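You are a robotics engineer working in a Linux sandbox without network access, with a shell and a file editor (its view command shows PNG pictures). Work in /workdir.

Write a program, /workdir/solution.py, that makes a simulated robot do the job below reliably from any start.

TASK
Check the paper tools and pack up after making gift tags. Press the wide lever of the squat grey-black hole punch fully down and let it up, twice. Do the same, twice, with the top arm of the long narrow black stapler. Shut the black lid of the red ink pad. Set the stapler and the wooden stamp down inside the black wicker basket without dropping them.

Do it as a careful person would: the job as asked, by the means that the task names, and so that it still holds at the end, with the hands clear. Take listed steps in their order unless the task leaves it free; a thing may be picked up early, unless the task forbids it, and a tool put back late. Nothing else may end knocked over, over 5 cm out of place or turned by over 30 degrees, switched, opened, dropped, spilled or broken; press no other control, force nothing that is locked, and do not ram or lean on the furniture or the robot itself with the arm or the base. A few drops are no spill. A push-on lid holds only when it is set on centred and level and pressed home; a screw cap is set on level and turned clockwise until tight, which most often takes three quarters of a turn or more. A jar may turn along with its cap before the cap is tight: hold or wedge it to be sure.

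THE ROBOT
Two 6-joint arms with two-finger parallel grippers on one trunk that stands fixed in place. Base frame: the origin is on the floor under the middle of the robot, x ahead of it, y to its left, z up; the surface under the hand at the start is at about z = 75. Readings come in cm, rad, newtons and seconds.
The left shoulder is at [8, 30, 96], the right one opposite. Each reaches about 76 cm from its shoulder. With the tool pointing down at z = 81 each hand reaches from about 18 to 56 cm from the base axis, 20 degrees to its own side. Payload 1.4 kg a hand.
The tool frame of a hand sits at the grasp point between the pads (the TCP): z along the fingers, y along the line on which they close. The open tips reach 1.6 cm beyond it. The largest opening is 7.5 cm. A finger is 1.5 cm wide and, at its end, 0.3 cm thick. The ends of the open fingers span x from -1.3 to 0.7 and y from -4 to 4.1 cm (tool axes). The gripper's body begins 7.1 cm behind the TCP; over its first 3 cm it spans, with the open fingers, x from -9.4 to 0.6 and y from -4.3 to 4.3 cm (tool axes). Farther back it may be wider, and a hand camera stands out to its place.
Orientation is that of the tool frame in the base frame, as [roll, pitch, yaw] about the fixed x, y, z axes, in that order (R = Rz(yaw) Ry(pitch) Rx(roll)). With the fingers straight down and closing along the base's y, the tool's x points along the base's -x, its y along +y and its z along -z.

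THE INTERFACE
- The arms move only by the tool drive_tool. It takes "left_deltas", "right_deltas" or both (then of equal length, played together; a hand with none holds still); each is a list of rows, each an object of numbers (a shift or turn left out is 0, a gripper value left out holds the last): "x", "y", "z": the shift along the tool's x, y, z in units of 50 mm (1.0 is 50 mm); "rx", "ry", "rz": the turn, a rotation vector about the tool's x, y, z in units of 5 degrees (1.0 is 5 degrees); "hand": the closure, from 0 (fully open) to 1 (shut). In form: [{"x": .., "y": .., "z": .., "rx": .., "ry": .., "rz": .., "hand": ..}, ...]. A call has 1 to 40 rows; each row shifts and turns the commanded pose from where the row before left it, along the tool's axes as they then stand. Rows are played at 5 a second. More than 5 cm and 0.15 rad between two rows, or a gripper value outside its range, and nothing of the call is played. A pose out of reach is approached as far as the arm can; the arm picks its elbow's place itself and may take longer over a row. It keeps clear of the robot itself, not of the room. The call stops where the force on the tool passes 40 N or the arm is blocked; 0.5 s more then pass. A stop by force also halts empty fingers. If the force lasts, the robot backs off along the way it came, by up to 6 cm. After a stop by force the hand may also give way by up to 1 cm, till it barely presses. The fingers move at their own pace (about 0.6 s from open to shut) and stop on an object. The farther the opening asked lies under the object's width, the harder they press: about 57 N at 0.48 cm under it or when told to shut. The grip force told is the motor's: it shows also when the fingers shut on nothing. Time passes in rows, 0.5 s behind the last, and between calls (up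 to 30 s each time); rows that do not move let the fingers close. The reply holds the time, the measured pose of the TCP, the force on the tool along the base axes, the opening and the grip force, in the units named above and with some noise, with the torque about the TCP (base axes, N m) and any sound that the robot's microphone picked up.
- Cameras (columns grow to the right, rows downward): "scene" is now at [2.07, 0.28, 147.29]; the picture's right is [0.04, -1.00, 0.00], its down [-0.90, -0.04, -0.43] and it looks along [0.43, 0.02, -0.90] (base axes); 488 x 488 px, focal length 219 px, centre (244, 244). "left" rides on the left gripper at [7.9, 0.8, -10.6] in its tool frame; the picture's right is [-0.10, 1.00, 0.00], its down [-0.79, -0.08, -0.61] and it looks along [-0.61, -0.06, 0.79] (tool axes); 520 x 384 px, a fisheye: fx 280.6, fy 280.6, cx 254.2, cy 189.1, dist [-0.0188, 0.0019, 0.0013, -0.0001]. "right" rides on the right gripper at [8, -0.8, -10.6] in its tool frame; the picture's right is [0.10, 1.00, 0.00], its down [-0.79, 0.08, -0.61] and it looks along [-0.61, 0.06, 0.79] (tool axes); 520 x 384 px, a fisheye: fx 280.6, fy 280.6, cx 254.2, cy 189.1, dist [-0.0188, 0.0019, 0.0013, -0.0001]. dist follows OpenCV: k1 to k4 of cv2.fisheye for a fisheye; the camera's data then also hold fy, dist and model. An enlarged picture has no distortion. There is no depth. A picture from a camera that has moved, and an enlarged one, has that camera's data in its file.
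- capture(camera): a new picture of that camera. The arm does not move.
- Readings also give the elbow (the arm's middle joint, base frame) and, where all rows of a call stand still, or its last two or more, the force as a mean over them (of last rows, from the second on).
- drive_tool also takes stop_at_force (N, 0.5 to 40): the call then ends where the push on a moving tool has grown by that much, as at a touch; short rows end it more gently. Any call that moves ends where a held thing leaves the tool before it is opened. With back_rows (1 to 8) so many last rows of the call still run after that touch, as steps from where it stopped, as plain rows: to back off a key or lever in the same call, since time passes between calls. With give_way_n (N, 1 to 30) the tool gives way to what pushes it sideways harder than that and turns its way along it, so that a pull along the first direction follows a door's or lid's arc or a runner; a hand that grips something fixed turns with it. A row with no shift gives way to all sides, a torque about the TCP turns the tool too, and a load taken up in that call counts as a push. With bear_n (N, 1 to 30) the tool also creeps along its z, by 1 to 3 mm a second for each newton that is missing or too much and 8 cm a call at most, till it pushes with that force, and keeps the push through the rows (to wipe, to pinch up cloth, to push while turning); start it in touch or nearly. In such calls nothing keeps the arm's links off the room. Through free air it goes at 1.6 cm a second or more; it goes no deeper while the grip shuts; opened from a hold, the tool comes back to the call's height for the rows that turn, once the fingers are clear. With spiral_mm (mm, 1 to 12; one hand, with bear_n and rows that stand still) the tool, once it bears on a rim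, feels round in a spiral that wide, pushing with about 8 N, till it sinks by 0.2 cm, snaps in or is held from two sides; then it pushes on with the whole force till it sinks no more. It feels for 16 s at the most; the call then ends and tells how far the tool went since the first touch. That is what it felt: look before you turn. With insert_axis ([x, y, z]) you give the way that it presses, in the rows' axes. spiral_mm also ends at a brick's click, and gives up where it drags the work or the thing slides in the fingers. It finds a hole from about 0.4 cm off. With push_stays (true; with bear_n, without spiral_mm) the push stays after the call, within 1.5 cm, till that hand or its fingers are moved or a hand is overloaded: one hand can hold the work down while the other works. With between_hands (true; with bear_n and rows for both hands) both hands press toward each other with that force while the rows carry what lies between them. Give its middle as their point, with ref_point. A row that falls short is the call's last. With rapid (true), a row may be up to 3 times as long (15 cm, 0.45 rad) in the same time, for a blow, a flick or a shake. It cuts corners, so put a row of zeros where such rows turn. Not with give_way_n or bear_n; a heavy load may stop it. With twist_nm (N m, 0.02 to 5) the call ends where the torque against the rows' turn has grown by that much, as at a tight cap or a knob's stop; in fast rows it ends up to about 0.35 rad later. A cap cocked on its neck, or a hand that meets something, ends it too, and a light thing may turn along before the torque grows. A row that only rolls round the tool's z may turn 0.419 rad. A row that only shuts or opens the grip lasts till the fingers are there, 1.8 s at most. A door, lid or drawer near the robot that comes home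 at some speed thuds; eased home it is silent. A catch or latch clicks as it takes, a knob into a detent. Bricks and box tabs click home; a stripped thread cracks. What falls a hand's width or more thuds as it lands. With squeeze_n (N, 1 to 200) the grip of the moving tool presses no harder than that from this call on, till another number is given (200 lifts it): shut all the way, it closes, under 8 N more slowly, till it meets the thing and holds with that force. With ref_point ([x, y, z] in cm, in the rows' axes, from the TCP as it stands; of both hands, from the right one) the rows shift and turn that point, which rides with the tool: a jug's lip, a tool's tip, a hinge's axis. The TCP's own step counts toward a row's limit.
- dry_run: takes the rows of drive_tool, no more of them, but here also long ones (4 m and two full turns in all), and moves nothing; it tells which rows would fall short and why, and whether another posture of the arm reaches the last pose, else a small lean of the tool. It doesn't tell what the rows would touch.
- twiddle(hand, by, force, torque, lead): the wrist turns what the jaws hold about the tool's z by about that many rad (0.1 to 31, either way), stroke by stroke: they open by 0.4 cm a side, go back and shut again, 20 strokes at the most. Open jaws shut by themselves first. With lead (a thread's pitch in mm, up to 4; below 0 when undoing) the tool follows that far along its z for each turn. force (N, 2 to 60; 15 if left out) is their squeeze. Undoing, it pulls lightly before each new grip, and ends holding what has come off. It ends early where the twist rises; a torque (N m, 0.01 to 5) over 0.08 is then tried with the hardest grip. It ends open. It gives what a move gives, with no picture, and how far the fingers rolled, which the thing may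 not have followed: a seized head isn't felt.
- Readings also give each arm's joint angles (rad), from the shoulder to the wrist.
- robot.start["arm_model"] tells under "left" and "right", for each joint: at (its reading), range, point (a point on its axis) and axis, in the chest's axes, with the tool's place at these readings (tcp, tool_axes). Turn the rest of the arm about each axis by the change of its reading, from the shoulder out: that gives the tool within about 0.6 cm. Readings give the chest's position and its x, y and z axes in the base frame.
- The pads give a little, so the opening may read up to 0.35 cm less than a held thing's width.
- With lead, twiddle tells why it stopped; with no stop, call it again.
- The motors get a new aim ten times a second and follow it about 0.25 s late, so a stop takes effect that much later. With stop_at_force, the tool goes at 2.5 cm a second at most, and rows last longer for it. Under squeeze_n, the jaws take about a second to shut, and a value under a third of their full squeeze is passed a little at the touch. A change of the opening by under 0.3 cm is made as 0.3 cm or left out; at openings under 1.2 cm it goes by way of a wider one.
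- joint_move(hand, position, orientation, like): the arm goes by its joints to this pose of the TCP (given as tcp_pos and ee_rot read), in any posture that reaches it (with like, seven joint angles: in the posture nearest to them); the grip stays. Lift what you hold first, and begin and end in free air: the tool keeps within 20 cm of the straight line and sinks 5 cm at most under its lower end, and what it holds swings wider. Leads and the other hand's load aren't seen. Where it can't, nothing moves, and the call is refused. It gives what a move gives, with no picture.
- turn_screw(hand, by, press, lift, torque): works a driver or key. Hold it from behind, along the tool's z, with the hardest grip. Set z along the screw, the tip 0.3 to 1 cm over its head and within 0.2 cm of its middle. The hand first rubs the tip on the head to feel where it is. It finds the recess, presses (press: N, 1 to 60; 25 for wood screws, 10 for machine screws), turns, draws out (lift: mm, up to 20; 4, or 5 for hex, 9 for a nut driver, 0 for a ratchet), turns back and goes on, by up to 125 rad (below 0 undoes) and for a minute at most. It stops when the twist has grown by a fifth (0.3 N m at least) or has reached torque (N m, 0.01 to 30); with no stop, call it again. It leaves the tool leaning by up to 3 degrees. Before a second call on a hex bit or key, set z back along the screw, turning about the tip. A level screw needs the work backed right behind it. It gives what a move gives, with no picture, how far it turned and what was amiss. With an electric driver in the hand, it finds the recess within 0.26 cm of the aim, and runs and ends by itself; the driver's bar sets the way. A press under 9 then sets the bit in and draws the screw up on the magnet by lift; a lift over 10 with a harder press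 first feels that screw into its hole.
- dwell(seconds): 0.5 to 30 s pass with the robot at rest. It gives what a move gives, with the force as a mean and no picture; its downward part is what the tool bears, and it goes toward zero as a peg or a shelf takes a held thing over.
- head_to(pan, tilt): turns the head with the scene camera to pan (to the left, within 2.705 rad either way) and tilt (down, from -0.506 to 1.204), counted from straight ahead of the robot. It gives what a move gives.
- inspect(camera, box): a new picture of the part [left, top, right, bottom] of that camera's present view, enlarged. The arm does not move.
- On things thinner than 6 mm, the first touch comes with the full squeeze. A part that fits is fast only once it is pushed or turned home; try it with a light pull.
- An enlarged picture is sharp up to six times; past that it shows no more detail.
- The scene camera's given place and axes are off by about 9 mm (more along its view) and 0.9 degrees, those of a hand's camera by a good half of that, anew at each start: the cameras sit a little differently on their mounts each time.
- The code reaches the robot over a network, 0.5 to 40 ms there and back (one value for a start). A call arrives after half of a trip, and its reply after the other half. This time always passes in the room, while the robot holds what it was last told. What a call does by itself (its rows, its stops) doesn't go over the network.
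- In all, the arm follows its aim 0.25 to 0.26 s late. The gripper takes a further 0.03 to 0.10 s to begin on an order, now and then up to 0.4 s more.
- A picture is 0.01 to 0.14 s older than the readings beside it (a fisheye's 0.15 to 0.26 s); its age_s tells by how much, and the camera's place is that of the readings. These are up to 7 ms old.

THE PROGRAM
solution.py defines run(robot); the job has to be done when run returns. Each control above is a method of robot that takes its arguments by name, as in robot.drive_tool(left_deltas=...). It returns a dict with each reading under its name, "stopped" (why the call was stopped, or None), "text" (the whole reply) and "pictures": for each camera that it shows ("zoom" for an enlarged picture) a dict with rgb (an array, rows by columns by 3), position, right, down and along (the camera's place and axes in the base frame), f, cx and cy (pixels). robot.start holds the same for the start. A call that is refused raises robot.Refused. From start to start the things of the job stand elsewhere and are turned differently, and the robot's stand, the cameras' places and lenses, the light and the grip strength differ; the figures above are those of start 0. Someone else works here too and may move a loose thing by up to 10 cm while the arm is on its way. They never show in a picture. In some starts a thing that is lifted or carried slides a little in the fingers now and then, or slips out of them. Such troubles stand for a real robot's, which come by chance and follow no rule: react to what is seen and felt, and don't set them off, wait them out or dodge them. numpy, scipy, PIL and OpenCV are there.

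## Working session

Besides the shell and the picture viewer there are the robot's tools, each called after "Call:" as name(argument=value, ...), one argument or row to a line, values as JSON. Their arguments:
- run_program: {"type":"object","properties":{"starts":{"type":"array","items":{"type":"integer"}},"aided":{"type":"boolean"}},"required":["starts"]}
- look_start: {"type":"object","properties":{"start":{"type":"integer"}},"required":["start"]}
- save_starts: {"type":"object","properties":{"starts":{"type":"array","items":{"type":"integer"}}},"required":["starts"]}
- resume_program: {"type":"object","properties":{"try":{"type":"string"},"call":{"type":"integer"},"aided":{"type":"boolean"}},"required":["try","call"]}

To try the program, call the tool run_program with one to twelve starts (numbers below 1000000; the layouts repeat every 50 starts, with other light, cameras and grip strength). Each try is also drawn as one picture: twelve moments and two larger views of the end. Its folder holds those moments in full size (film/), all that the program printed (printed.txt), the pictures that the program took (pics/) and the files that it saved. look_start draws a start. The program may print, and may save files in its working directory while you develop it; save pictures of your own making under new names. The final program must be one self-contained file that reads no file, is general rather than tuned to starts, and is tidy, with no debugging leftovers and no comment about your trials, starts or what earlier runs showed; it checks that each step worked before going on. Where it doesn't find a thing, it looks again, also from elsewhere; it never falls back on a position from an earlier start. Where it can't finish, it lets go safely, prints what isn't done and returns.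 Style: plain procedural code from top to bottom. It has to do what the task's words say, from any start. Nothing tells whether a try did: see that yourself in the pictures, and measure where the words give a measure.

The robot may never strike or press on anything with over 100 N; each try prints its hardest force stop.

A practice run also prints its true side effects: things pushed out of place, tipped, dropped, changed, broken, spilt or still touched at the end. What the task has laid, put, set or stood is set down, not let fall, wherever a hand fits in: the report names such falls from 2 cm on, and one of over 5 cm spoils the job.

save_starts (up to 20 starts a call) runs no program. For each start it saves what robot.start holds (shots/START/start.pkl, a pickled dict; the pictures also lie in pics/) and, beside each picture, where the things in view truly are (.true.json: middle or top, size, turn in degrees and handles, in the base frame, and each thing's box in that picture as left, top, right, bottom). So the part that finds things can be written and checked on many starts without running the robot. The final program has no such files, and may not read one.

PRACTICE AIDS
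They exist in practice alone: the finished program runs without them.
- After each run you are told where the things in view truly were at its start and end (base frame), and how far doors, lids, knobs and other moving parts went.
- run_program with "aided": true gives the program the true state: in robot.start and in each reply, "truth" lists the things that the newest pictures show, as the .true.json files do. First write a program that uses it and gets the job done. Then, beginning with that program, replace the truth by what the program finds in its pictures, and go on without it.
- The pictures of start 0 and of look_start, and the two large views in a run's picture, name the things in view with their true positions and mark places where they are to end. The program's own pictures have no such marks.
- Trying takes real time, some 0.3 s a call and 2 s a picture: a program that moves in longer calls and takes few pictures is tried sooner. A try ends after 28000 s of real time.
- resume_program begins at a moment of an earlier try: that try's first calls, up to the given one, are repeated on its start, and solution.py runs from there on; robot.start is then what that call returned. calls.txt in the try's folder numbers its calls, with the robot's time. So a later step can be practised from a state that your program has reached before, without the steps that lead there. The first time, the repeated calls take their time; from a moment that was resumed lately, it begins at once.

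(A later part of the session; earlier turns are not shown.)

Call:
run_program(
  starts=[3,20,21,2,6,12,22,14],
  aided=true,
)

```text
start 3: the program ran to its end; ended at 374 s after 174 calls; force stops 0; side effects: none; picture: runs/013_start3/film.png
truly, at the start (base frame, cm): hole punch lever middle [48.0, -30.0, 80.8], turned to -0.0 degrees (shut 0.0, open 16.0); stapler arm middle [49.5, -17.7, 79.1], turned to -0.0 degrees (shut 0.0, open 9.0); ink pad lid middle [66.9, -34.0, 79.4], turned to 100.0 degrees (shut 0.0, open 180.0); stapler middle [49.4, -17.6, 76.6], turned -29.0 degrees; boo basket middle [53.9, 23.3, 84.6], turned 165.0 degrees; boo stamp middle [65.1, -20.0, 78.6], turned -59.0 degrees; hole punch middle [47.0, -30.0, 76.9], turned 90.0 degrees; wooden gift tag middle [50.0, 50.0, 75.2], turned -90.0 degrees; ink pad middle [62.0, -34.0, 75.7], turned -90.0 degrees; pouch of peanut butter cups middle [75.5, -52.5, 84.7], turned -112.0 degrees
truly, at the end (base frame, cm): hole punch lever middle [48.0, -30.0, 80.8], turned to -0.0 degrees (shut 0.0, open 16.0); stapler arm middle [59.1, 21.1, 79.7], turned to -0.0 degrees (shut 0.0, open 9.0); ink pad lid middle [61.9, -34.0, 76.7], turned to -0.0 degrees (shut 0.0, open 180.0); stapler middle [59.0, 21.2, 77.2], turned -43.0 degrees; boo basket middle [54.7, 23.0, 84.6], turned 165.0 degrees; boo stamp middle [45.4, 21.1, 79.2], turned -75.0 degrees; wooden gift tag middle [50.0, 50.0, 75.2], turned -90.0 degrees; hole punch middle [47.0, -30.0, 76.9], turned 90.0 degrees; ink pad middle [61.9, -34.0, 75.7], turned -90.0 degrees
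truly, parts that move: hole punch lever turns from 0 (shut) to 16 (open) degrees: -0 at the start, -0 to 16 on the way, -0 at the end; stapler arm turns from 0 (shut) to 9 (open) degrees: -0 at the start, -0 to 9 on the way, -0 at the end; ink pad lid turns from 0 (shut) to 180 (open) degrees: 100 at the start, -0 to 100 on the way, -0 at the end; bath bomb box flap turns from 0 (shut) to 150 (open) degrees: 0 at the start, 0 to 0 on the way, 0 at the end
All done.

start 20: the program ran to its end; ended at 388 s after 177 calls; force stops 0; side effects: none; picture: runs/013_start20/film.png
truly, at the start (base frame, cm): hole punch lever middle [43.0, -10.0, 80.8], turned to -0.0 degrees (shut 0.0, open 16.0); stapler arm middle [48.6, 5.6, 79.1], turned to -0.0 degrees (shut 0.0, open 9.0); ink pad lid middle [61.9, -14.0, 79.4], turned to 100.0 degrees (shut 0.0, open 180.0); stapler middle [48.6, 5.5, 76.6], turned 102.0 degrees; boo basket middle [48.8, 34.5, 84.6], turned -88.0 degrees; boo stamp middle [65.7, -0.5, 78.6], turned 90.0 degrees; hole punch middle [42.0, -10.0, 76.9], turned 90.0 degrees; ink pad middle [57.0, -14.0, 75.7], turned -90.0 degrees; pouch of peanut butter cups middle [70.5, -32.5, 84.7], turned -112.0 degrees; tumbler lid middle [68.5, -51.5, 92.0], turned -80.0 degrees; halloween tumbler middle [68.5, -51.5, 83.6], turned -80.0 degrees; straw middle [60.8, -60.0, 75.4], turned -87.0 degrees; wooden gift tag middle [45.0, 70.0, 75.2], turned -90.0 degrees
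truly, at the end (base frame, cm): hole punch lever middle [43.0, -10.0, 80.8], turned to -0.0 degrees (shut 0.0, open 16.0); stapler arm middle [49.9, 38.4, 79.7], turned to -0.0 degrees (shut 0.0, open 9.0); ink pad lid middle [56.9, -14.0, 76.7], turned to -0.0 degrees (shut 0.0, open 180.0); stapler middle [49.9, 38.3, 77.2], turned 86.0 degrees; boo basket middle [48.9, 34.4, 84.6], turned -88.0 degrees; boo stamp middle [47.8, 23.2, 79.2], turned 43.0 degrees; wooden gift tag middle [45.0, 70.0, 75.2], turned -90.0 degrees; tumbler lid middle [68.5, -51.5, 92.0], turned -80.0 degrees; straw middle [60.8, -60.0, 75.4], turned -87.0 degrees; halloween tumbler middle [68.5, -51.5, 83.6], turned -80.0 degrees
truly, parts that move: hole punch lever turns from 0 (shut) to 16 (open) degrees: -0 at the start, -0 to 16 on the way, -0 at the end; stapler arm turns from 0 (shut) to 9 (open) degrees: -0 at the start, -0 to 9 on the way, -0 at the end; ink pad lid turns from 0 (shut) to 180 (open) degrees: 100 at the start, -0 to 100 on the way, -0 at the end; bath bomb box flap turns from 0 (shut) to 150 (open) degrees: 0 at the start, 0 to 0 on the way, 0 at the end
All done.

start 21: the program ran to its end; ended at 386 s after 174 calls; force stops 0; side effects: none; picture: runs/013_start21/film.png
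truly, at the start (base frame, cm): hole punch lever middle [38.0, -20.0, 80.8], turned to -0.0 degrees (shut 0.0, open 16.0); stapler arm middle [39.7, -6.5, 79.1], turned to -0.0 degrees (shut 0.0, open 9.0); ink pad lid middle [56.9, -24.0, 79.4], turned to 100.0 degrees (shut 0.0, open 180.0); stapler middle [39.6, -6.4, 76.6], turned -45.0 degrees; boo basket middle [50.0, 20.0, 84.6], turned 0.0 degrees; boo stamp middle [59.7, -10.9, 78.6], turned -50.0 degrees; hole punch middle [37.0, -20.0, 76.9], turned 90.0 degrees; ink pad middle [52.0, -24.0, 75.7], turned -90.0 degrees; pouch of peanut butter cups middle [65.5, -42.5, 84.7], turned -112.0 degrees; wooden gift tag middle [40.0, 60.0, 75.2], turned -90.0 degrees; wooden gift tag middle [60.0, 60.0, 75.2], turned -90.0 degrees; tumbler lid middle [63.5, -61.5, 92.0], turned -80.0 degrees; halloween tumbler middle [63.5, -61.5, 83.6], turned -80.0 degrees; bath bomb box flap middle [77.3, -17.2, 80.3], turned to 0.0 degrees (shut 0.0, open 150.0); black bath bomb box middle [74.8, -4.8, 80.4], turned -79.0 degrees; straw middle [55.8, -70.0, 75.4], turned -87.0 degrees
truly, at the end (base frame, cm): hole punch lever middle [38.0, -20.0, 80.8], turned to -0.0 degrees (shut 0.0, open 16.0); stapler arm middle [55.6, 17.9, 79.7], turned to -0.0 degrees (shut 0.0, open 9.0); ink pad lid middle [51.9, -24.0, 76.7], turned to -0.0 degrees (shut 0.0, open 180.0); stapler middle [55.5, 17.9, 77.2], turned -15.0 degrees; boo basket middle [50.9, 19.7, 84.6], turned 0.0 degrees; boo stamp middle [43.5, 23.3, 79.2], turned -46.0 degrees; wooden gift tag middle [40.0, 60.0, 75.2], turned -90.0 degrees; tumbler lid middle [63.5, -61.5, 92.0], turned -80.0 degrees; hole punch middle [37.0, -20.0, 76.9], turned 90.0 degrees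; halloween tumbler middle [63.5, -61.5, 83.6], turned -80.0 degrees; pouch of peanut butter cups middle [65.5, -42.5, 84.7], turned -112.0 degrees; wooden gift tag middle [60.0, 60.0, 75.2], turned -90.0 degrees; ink pad middle [51.9, -24.0, 75.7], turned -90.0 degrees; straw middle [55.8, -70.0, 75.4], turned -87.0 degrees
truly, parts that move: hole punch lever turns from 0 (shut) to 16 (open) degrees: -0 at the start, -0 to 16 on the way, -0 at the end; stapler arm turns from 0 (shut) to 9 (open) degrees: -0 at the start, -0 to 9 on the way, -0 at the end; ink pad lid turns from 0 (shut) to 180 (open) degrees: 100 at the start, -0 to 100 on the way, -0 at the end; bath bomb box flap turns from 0 (shut) to 150 (open) degrees: 0 at the start, 0 to 0 on the way, 0 at the end
All done.

start 2: the program ran to its end; ended at 400 s after 199 calls; force stops 0; side effects: none; picture: runs/013_start2/film.png
truly, at the start (base frame, cm): hole punch lever middle [48.0, -20.0, 80.8], turned to -0.0 degrees (shut 0.0, open 16.0); stapler arm middle [47.2, -6.2, 79.1], turned to -0.0 degrees (shut 0.0, open 9.0); ink pad lid middle [66.9, -24.0, 79.4], turned to 100.0 degrees (shut 0.0, open 180.0); stapler middle [47.1, -6.2, 76.6], turned 3.0 degrees; boo basket middle [51.7, 26.8, 84.6], turned -75.0 degrees; boo stamp middle [66.3, -0.5, 78.6], turned 17.0 degrees; hole punch middle [47.0, -20.0, 76.9], turned 90.0 degrees; ink pad middle [62.0, -24.0, 75.7], turned -90.0 degrees; wooden gift tag middle [50.0, 60.0, 75.2], turned -90.0 degrees; pouch of peanut butter cups middle [75.5, -42.5, 84.7], turned -112.0 degrees; wooden gift tag middle [70.0, 60.0, 75.2], turned -90.0 degrees
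truly, at the end (base frame, cm): hole punch lever middle [48.0, -20.0, 80.8], turned to -0.0 degrees (shut 0.0, open 16.0); stapler arm middle [51.2, 22.3, 79.7], turned to -0.0 degrees (shut 0.0, open 9.0); ink pad lid middle [61.9, -24.0, 76.7], turned to -0.0 degrees (shut 0.0, open 180.0); stapler middle [51.1, 22.4, 77.2], turned -57.0 degrees; boo basket middle [52.5, 26.3, 84.6], turned -75.0 degrees; boo stamp middle [55.4, 32.0, 79.2], turned 59.0 degrees; wooden gift tag middle [50.0, 60.0, 75.2], turned -90.0 degrees; hole punch middle [47.0, -20.0, 76.9], turned 90.0 degrees
truly, parts that move: hole punch lever turns from 0 (shut) to 16 (open) degrees: -0 at the start, -0 to 16 on the way, -0 at the end; stapler arm turns from 0 (shut) to 9 (open) degrees: -0 at the start, -0 to 9 on the way, -0 at the end; ink pad lid turns from 0 (shut) to 180 (open) degrees: 100 at the start, -0 to 100 on the way, -0 at the end; bath bomb box flap turns from 0 (shut) to 150 (open) degrees: 0 at the start, 0 to 0 on the way, 0 at the end
All done.

start 6: the program ran to its end; ended at 373 s after 185 calls; force stops 0; side effects: none; picture: runs/013_start6/film.png
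truly, at the start (base frame, cm): hole punch lever middle [48.0, -15.0, 80.8], turned to -0.0 degrees (shut 0.0, open 16.0); stapler arm middle [43.9, -1.0, 79.1], turned to -0.0 degrees (shut 0.0, open 9.0); ink pad lid middle [66.9, -19.0, 79.4], turned to 100.0 degrees (shut 0.0, open 180.0); stapler middle [43.8, -1.0, 76.6], turned 7.0 degrees; boo basket middle [53.7, 33.5, 84.6], turned -11.0 degrees; boo stamp middle [70.7, 0.0, 78.6], turned 180.0 degrees; hole punch middle [47.0, -15.0, 76.9], turned 90.0 degrees; ink pad middle [62.0, -19.0, 75.7], turned -90.0 degrees; pouch of peanut butter cups middle [75.5, -37.5, 84.7], turned -112.0 degrees; wooden gift tag middle [50.0, 65.0, 75.2], turned -90.0 degrees; tumbler lid middle [73.5, -56.5, 92.0], turned -80.0 degrees; halloween tumbler middle [73.5, -56.5, 83.6], turned -80.0 degrees
truly, at the end (base frame, cm): hole punch lever middle [48.0, -15.0, 80.8], turned to -0.0 degrees (shut 0.0, open 16.0); stapler arm middle [58.7, 32.5, 79.7], turned to -0.0 degrees (shut 0.0, open 9.0); ink pad lid middle [61.8, -19.1, 76.7], turned to -0.0 degrees (shut 0.0, open 180.0); stapler middle [58.6, 32.5, 77.2], turned 7.0 degrees; boo basket middle [54.2, 33.5, 84.6], turned -11.0 degrees; boo stamp middle [47.2, 38.8, 79.2], turned -106.0 degrees; wooden gift tag middle [50.0, 65.0, 75.2], turned -90.0 degrees
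truly, parts that move: hole punch lever turns from 0 (shut) to 16 (open) degrees: -0 at the start, -0 to 16 on the way, -0 at the end; stapler arm turns from 0 (shut) to 9 (open) degrees: -0 at the start, -0 to 9 on the way, -0 at the end; ink pad lid turns from 0 (shut) to 180 (open) degrees: 100 at the start, -0 to 100 on the way, -0 at the end; bath bomb box flap turns from 0 (shut) to 150 (open) degrees: 0 at the start, 0 to 0 on the way, 0 at the end
All done.

start 12: the program ran to its end; ended at 286 s after 146 calls; force stops 0; side effects: none; picture: runs/013_start12/film.png
truly, at the start (base frame, cm): hole punch lever middle [43.0, -10.0, 80.8], turned to -0.0 degrees (shut 0.0, open 16.0); stapler arm middle [45.6, 4.9, 79.1], turned to -0.0 degrees (shut 0.0, open 9.0); ink pad lid middle [61.9, -14.0, 79.4], turned to 100.0 degrees (shut 0.0, open 180.0); stapler middle [45.6, 5.0, 76.6], turned -104.0 degrees; boo basket middle [55.0, 30.0, 84.6], turned 0.0 degrees; boo stamp middle [62.0, 10.4, 78.6], turned 133.0 degrees; hole punch middle [42.0, -10.0, 76.9], turned 90.0 degrees; ink pad middle [57.0, -14.0, 75.7], turned -90.0 degrees; pouch of peanut butter cups middle [70.5, -32.5, 84.7], turned -112.0 degrees; tumbler lid middle [68.5, -51.5, 92.0], turned -80.0 degrees; halloween tumbler middle [68.5, -51.5, 83.6], turned -80.0 degrees; straw middle [60.8, -60.0, 75.4], turned -87.0 degrees; wooden gift tag middle [45.0, 70.0, 75.2], turned -90.0 degrees
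truly, at the end (base frame, cm): hole punch lever middle [43.0, -10.0, 80.8], turned to -0.0 degrees (shut 0.0, open 16.0); stapler arm middle [58.9, 30.3, 79.7], turned to -0.0 degrees (shut 0.0, open 9.0); ink pad lid middle [56.9, -14.0, 76.7], turned to -0.0 degrees (shut 0.0, open 180.0); stapler middle [59.1, 30.3, 77.2], turned -164.0 degrees; boo basket middle [55.0, 30.0, 84.6], turned 0.0 degrees; boo stamp middle [62.4, 13.1, 78.6], turned 135.0 degrees; black bath bomb box middle [79.8, 5.2, 80.4], turned -79.0 degrees; candy corn plush toy middle [80.3, 9.2, 89.4]; navy box lid middle [90.6, 6.6, 86.2], turned -78.0 degrees; bath bomb box flap middle [82.3, -7.2, 80.3], turned to 0.0 degrees (shut 0.0, open 150.0); navy gift box middle [90.6, 6.6, 81.6], turned -78.0 degrees; ink pad middle [56.9, -14.0, 75.7], turned -90.0 degrees; hole punch middle [42.0, -10.0, 76.9], turned 90.0 degrees; tumbler lid middle [68.5, -51.5, 92.0], turned -80.0 degrees; straw middle [60.8, -60.0, 75.4], turned -87.0 degrees; halloween tumbler middle [68.5, -51.5, 83.6], turned -80.0 degrees
truly, parts that move: hole punch lever turns from 0 (shut) to 16 (open) degrees: -0 at the start, -0 to 16 on the way, -0 at the end; stapler arm turns from 0 (shut) to 9 (open) degrees: -0 at the start, -0 to 9 on the way, -0 at the end; ink pad lid turns from 0 (shut) to 180 (open) degrees: 100 at the start, -0 to 100 on the way, -0 at the end; bath bomb box flap turns from 0 (shut) to 150 (open) degrees: 0 at the start, 0 to 0 on the way, 0 at the end
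All done.

start 22: the program ran to its end; ended at 312 s after 163 calls; force stops 0; side effects: none; picture: runs/013_start22/film.png
truly, at the start (base frame, cm): hole punch lever middle [43.0, -15.0, 80.8], turned to -0.0 degrees (shut 0.0, open 16.0); stapler arm middle [42.3, -3.1, 79.1], turned to -0.0 degrees (shut 0.0, open 9.0); ink pad lid middle [61.9, -19.0, 79.4], turned to 100.0 degrees (shut 0.0, open 180.0); stapler middle [42.2, -3.1, 76.6], turned -8.0 degrees; boo basket middle [44.2, 28.8, 84.6], turned -81.0 degrees; boo stamp middle [66.3, 1.8, 78.6], turned 69.0 degrees; hole punch middle [42.0, -15.0, 76.9], turned 90.0 degrees; ink pad middle [57.0, -19.0, 75.7], turned -90.0 degrees; pouch of peanut butter cups middle [70.5, -37.5, 84.7], turned -112.0 degrees; wooden gift tag middle [45.0, 65.0, 75.2], turned -90.0 degrees; tumbler lid middle [68.5, -56.5, 92.0], turned -80.0 degrees; halloween tumbler middle [68.5, -56.5, 83.6], turned -80.0 degrees; straw middle [60.8, -65.0, 75.4], turned -87.0 degrees
truly, at the end (base frame, cm): hole punch lever middle [43.0, -15.0, 80.8], turned to -0.0 degrees (shut 0.0, open 16.0); stapler arm middle [45.3, 26.0, 79.7], turned to -0.0 degrees (shut 0.0, open 9.0); ink pad lid middle [56.9, -19.0, 76.7], turned to -0.0 degrees (shut 0.0, open 180.0); stapler middle [45.2, 26.1, 77.2], turned -53.0 degrees; boo basket middle [44.2, 28.8, 84.6], turned -81.0 degrees; boo stamp middle [46.5, 36.5, 79.2], turned 143.0 degrees; wooden gift tag middle [45.0, 65.0, 75.2], turned -90.0 degrees; tumbler lid middle [68.5, -56.5, 92.0], turned -80.0 degrees; hole punch middle [42.0, -15.0, 76.9], turned 90.0 degrees; halloween tumbler middle [68.5, -56.5, 83.6], turned -80.0 degrees;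 straw middle [60.8, -65.0, 75.4], turned -87.0 degrees
truly, parts that move: hole punch lever turns from 0 (shut) to 16 (open) degrees: -0 at the start, -0 to 16 on the way, -0 at the end; stapler arm turns from 0 (shut) to 9 (open) degrees: -0 at the start, -0 to 9 on the way, -0 at the end; ink pad lid turns from 0 (shut) to 180 (open) degrees: 100 at the start, -0 to 100 on the way, -0 at the end; bath bomb box flap turns from 0 (shut) to 150 (open) degrees: 0 at the start, 0 to 0 on the way, 0 at the end
All done.

start 14: the program ran to its end; ended at 360 s after 272 calls; force stops 0; side effects: ink pad was pushed out of place; punch was pushed out of place; picture: runs/013_start14/film.png
truly, at the start (base frame, cm): hole punch lever middle [48.0, -15.0, 80.8], turned to -0.0 degrees (shut 0.0, open 16.0); stapler arm middle [50.7, -2.1, 79.1], turned to -0.0 degrees (shut 0.0, open 9.0); ink pad lid middle [66.9, -19.0, 79.4], turned to 100.0 degrees (shut 0.0, open 180.0); stapler middle [50.8, -2.1, 76.6], turned 174.0 degrees; boo basket middle [57.4, 32.0, 84.6], turned 82.0 degrees; boo stamp middle [69.8, 5.5, 78.6], turned 46.0 degrees; hole punch middle [47.0, -15.0, 76.9], turned 90.0 degrees; ink pad middle [62.0, -19.0, 75.7], turned -90.0 degrees; pouch of peanut butter cups middle [75.5, -37.5, 84.7], turned -112.0 degrees; wooden gift tag middle [50.0, 65.0, 75.2], turned -90.0 degrees; tumbler lid middle [73.5, -56.5, 92.0], turned -80.0 degrees; halloween tumbler middle [73.5, -56.5, 83.6], turned -80.0 degrees
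truly, at the end (base frame, cm): hole punch lever middle [42.1, -12.6, 80.8], turned to -0.0 degrees (shut 0.0, open 16.0); stapler arm middle [50.7, 1.1, 79.1], turned to -0.0 degrees (shut 0.0, open 9.0); ink pad lid middle [55.7, -19.7, 75.3], turned to 180.0 degrees (shut 0.0, open 180.0); stapler middle [50.8, 1.0, 76.6], turned 160.0 degrees; boo basket middle [57.4, 32.0, 84.6], turned 82.0 degrees; boo stamp middle [69.8, 5.5, 78.6], turned 46.0 degrees; hole punch middle [41.1, -12.3, 76.9], turned 75.0 degrees; ink pad middle [48.8, -17.9, 75.7], turned -105.0 degrees; black bath bomb box middle [84.8, 0.2, 80.4], turned -79.0 degrees; bath bomb box flap middle [87.3, -12.2, 80.3], turned to 0.0 degrees (shut 0.0, open 150.0); candy corn plush toy middle [85.3, 4.2, 89.4]
truly, parts that move: hole punch lever turns from 0 (shut) to 16 (open) degrees: -0 at the start, -0 to 16 on the way, -0 at the end; stapler arm turns from 0 (shut) to 9 (open) degrees: -0 at the start, -0 to 9 on the way, -0 at the end; ink pad lid turns from 0 (shut) to 180 (open) degrees: 100 at the start, 87.7 to 180 on the way, 180 at the end; bath bomb box flap turns from 0 (shut) to 150 (open) degrees: 0 at the start, 0 to 0 on the way, 0 at the end
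Not done: set the stamp in the basket
```

```bash
cd /workdir; ls dev runs | head -100; wc -l dev/p*.py
```

```text
dev:
base.py
build.sh
e1.py
e2.py
e3.py
e4.py
e5.py
fingerfit.py
hook.py
m0.png
m1.png
m2.png
mont.py
p1_arm.py
p2_see.py
p3_plan.py
p4_job.py
shapefit.pkl
shapefit.py
sheet.py
sum.sh
t1.py
t10.py
t11.py
t2.py
t3.py
t4.py
t5.py
t6.py
t7.py
t8.py
t9.py
v.png
v2.png

runs:
002_start1
004_start0
005_start0
006_start0
007_start0
007_start2
008_start1
008_start12
008_start17
008_start23
008_start3
008_start4
008_start6
008_start8
009_start0
009_start8
010_start8
011_start1
011_start17
011_start20
011_start26
011_start3
011_start4
012_start1
012_start20
012_start21
012_start26
012_start3
012_start4
013_start12
013_start14
013_start2
013_start20
013_start21
013_start22
013_start3
013_start6
  204 dev/p1_arm.py
  529 dev/p2_see.py
  259 dev/p3_plan.py
  250 dev/p4_job.py
 1242 total
```

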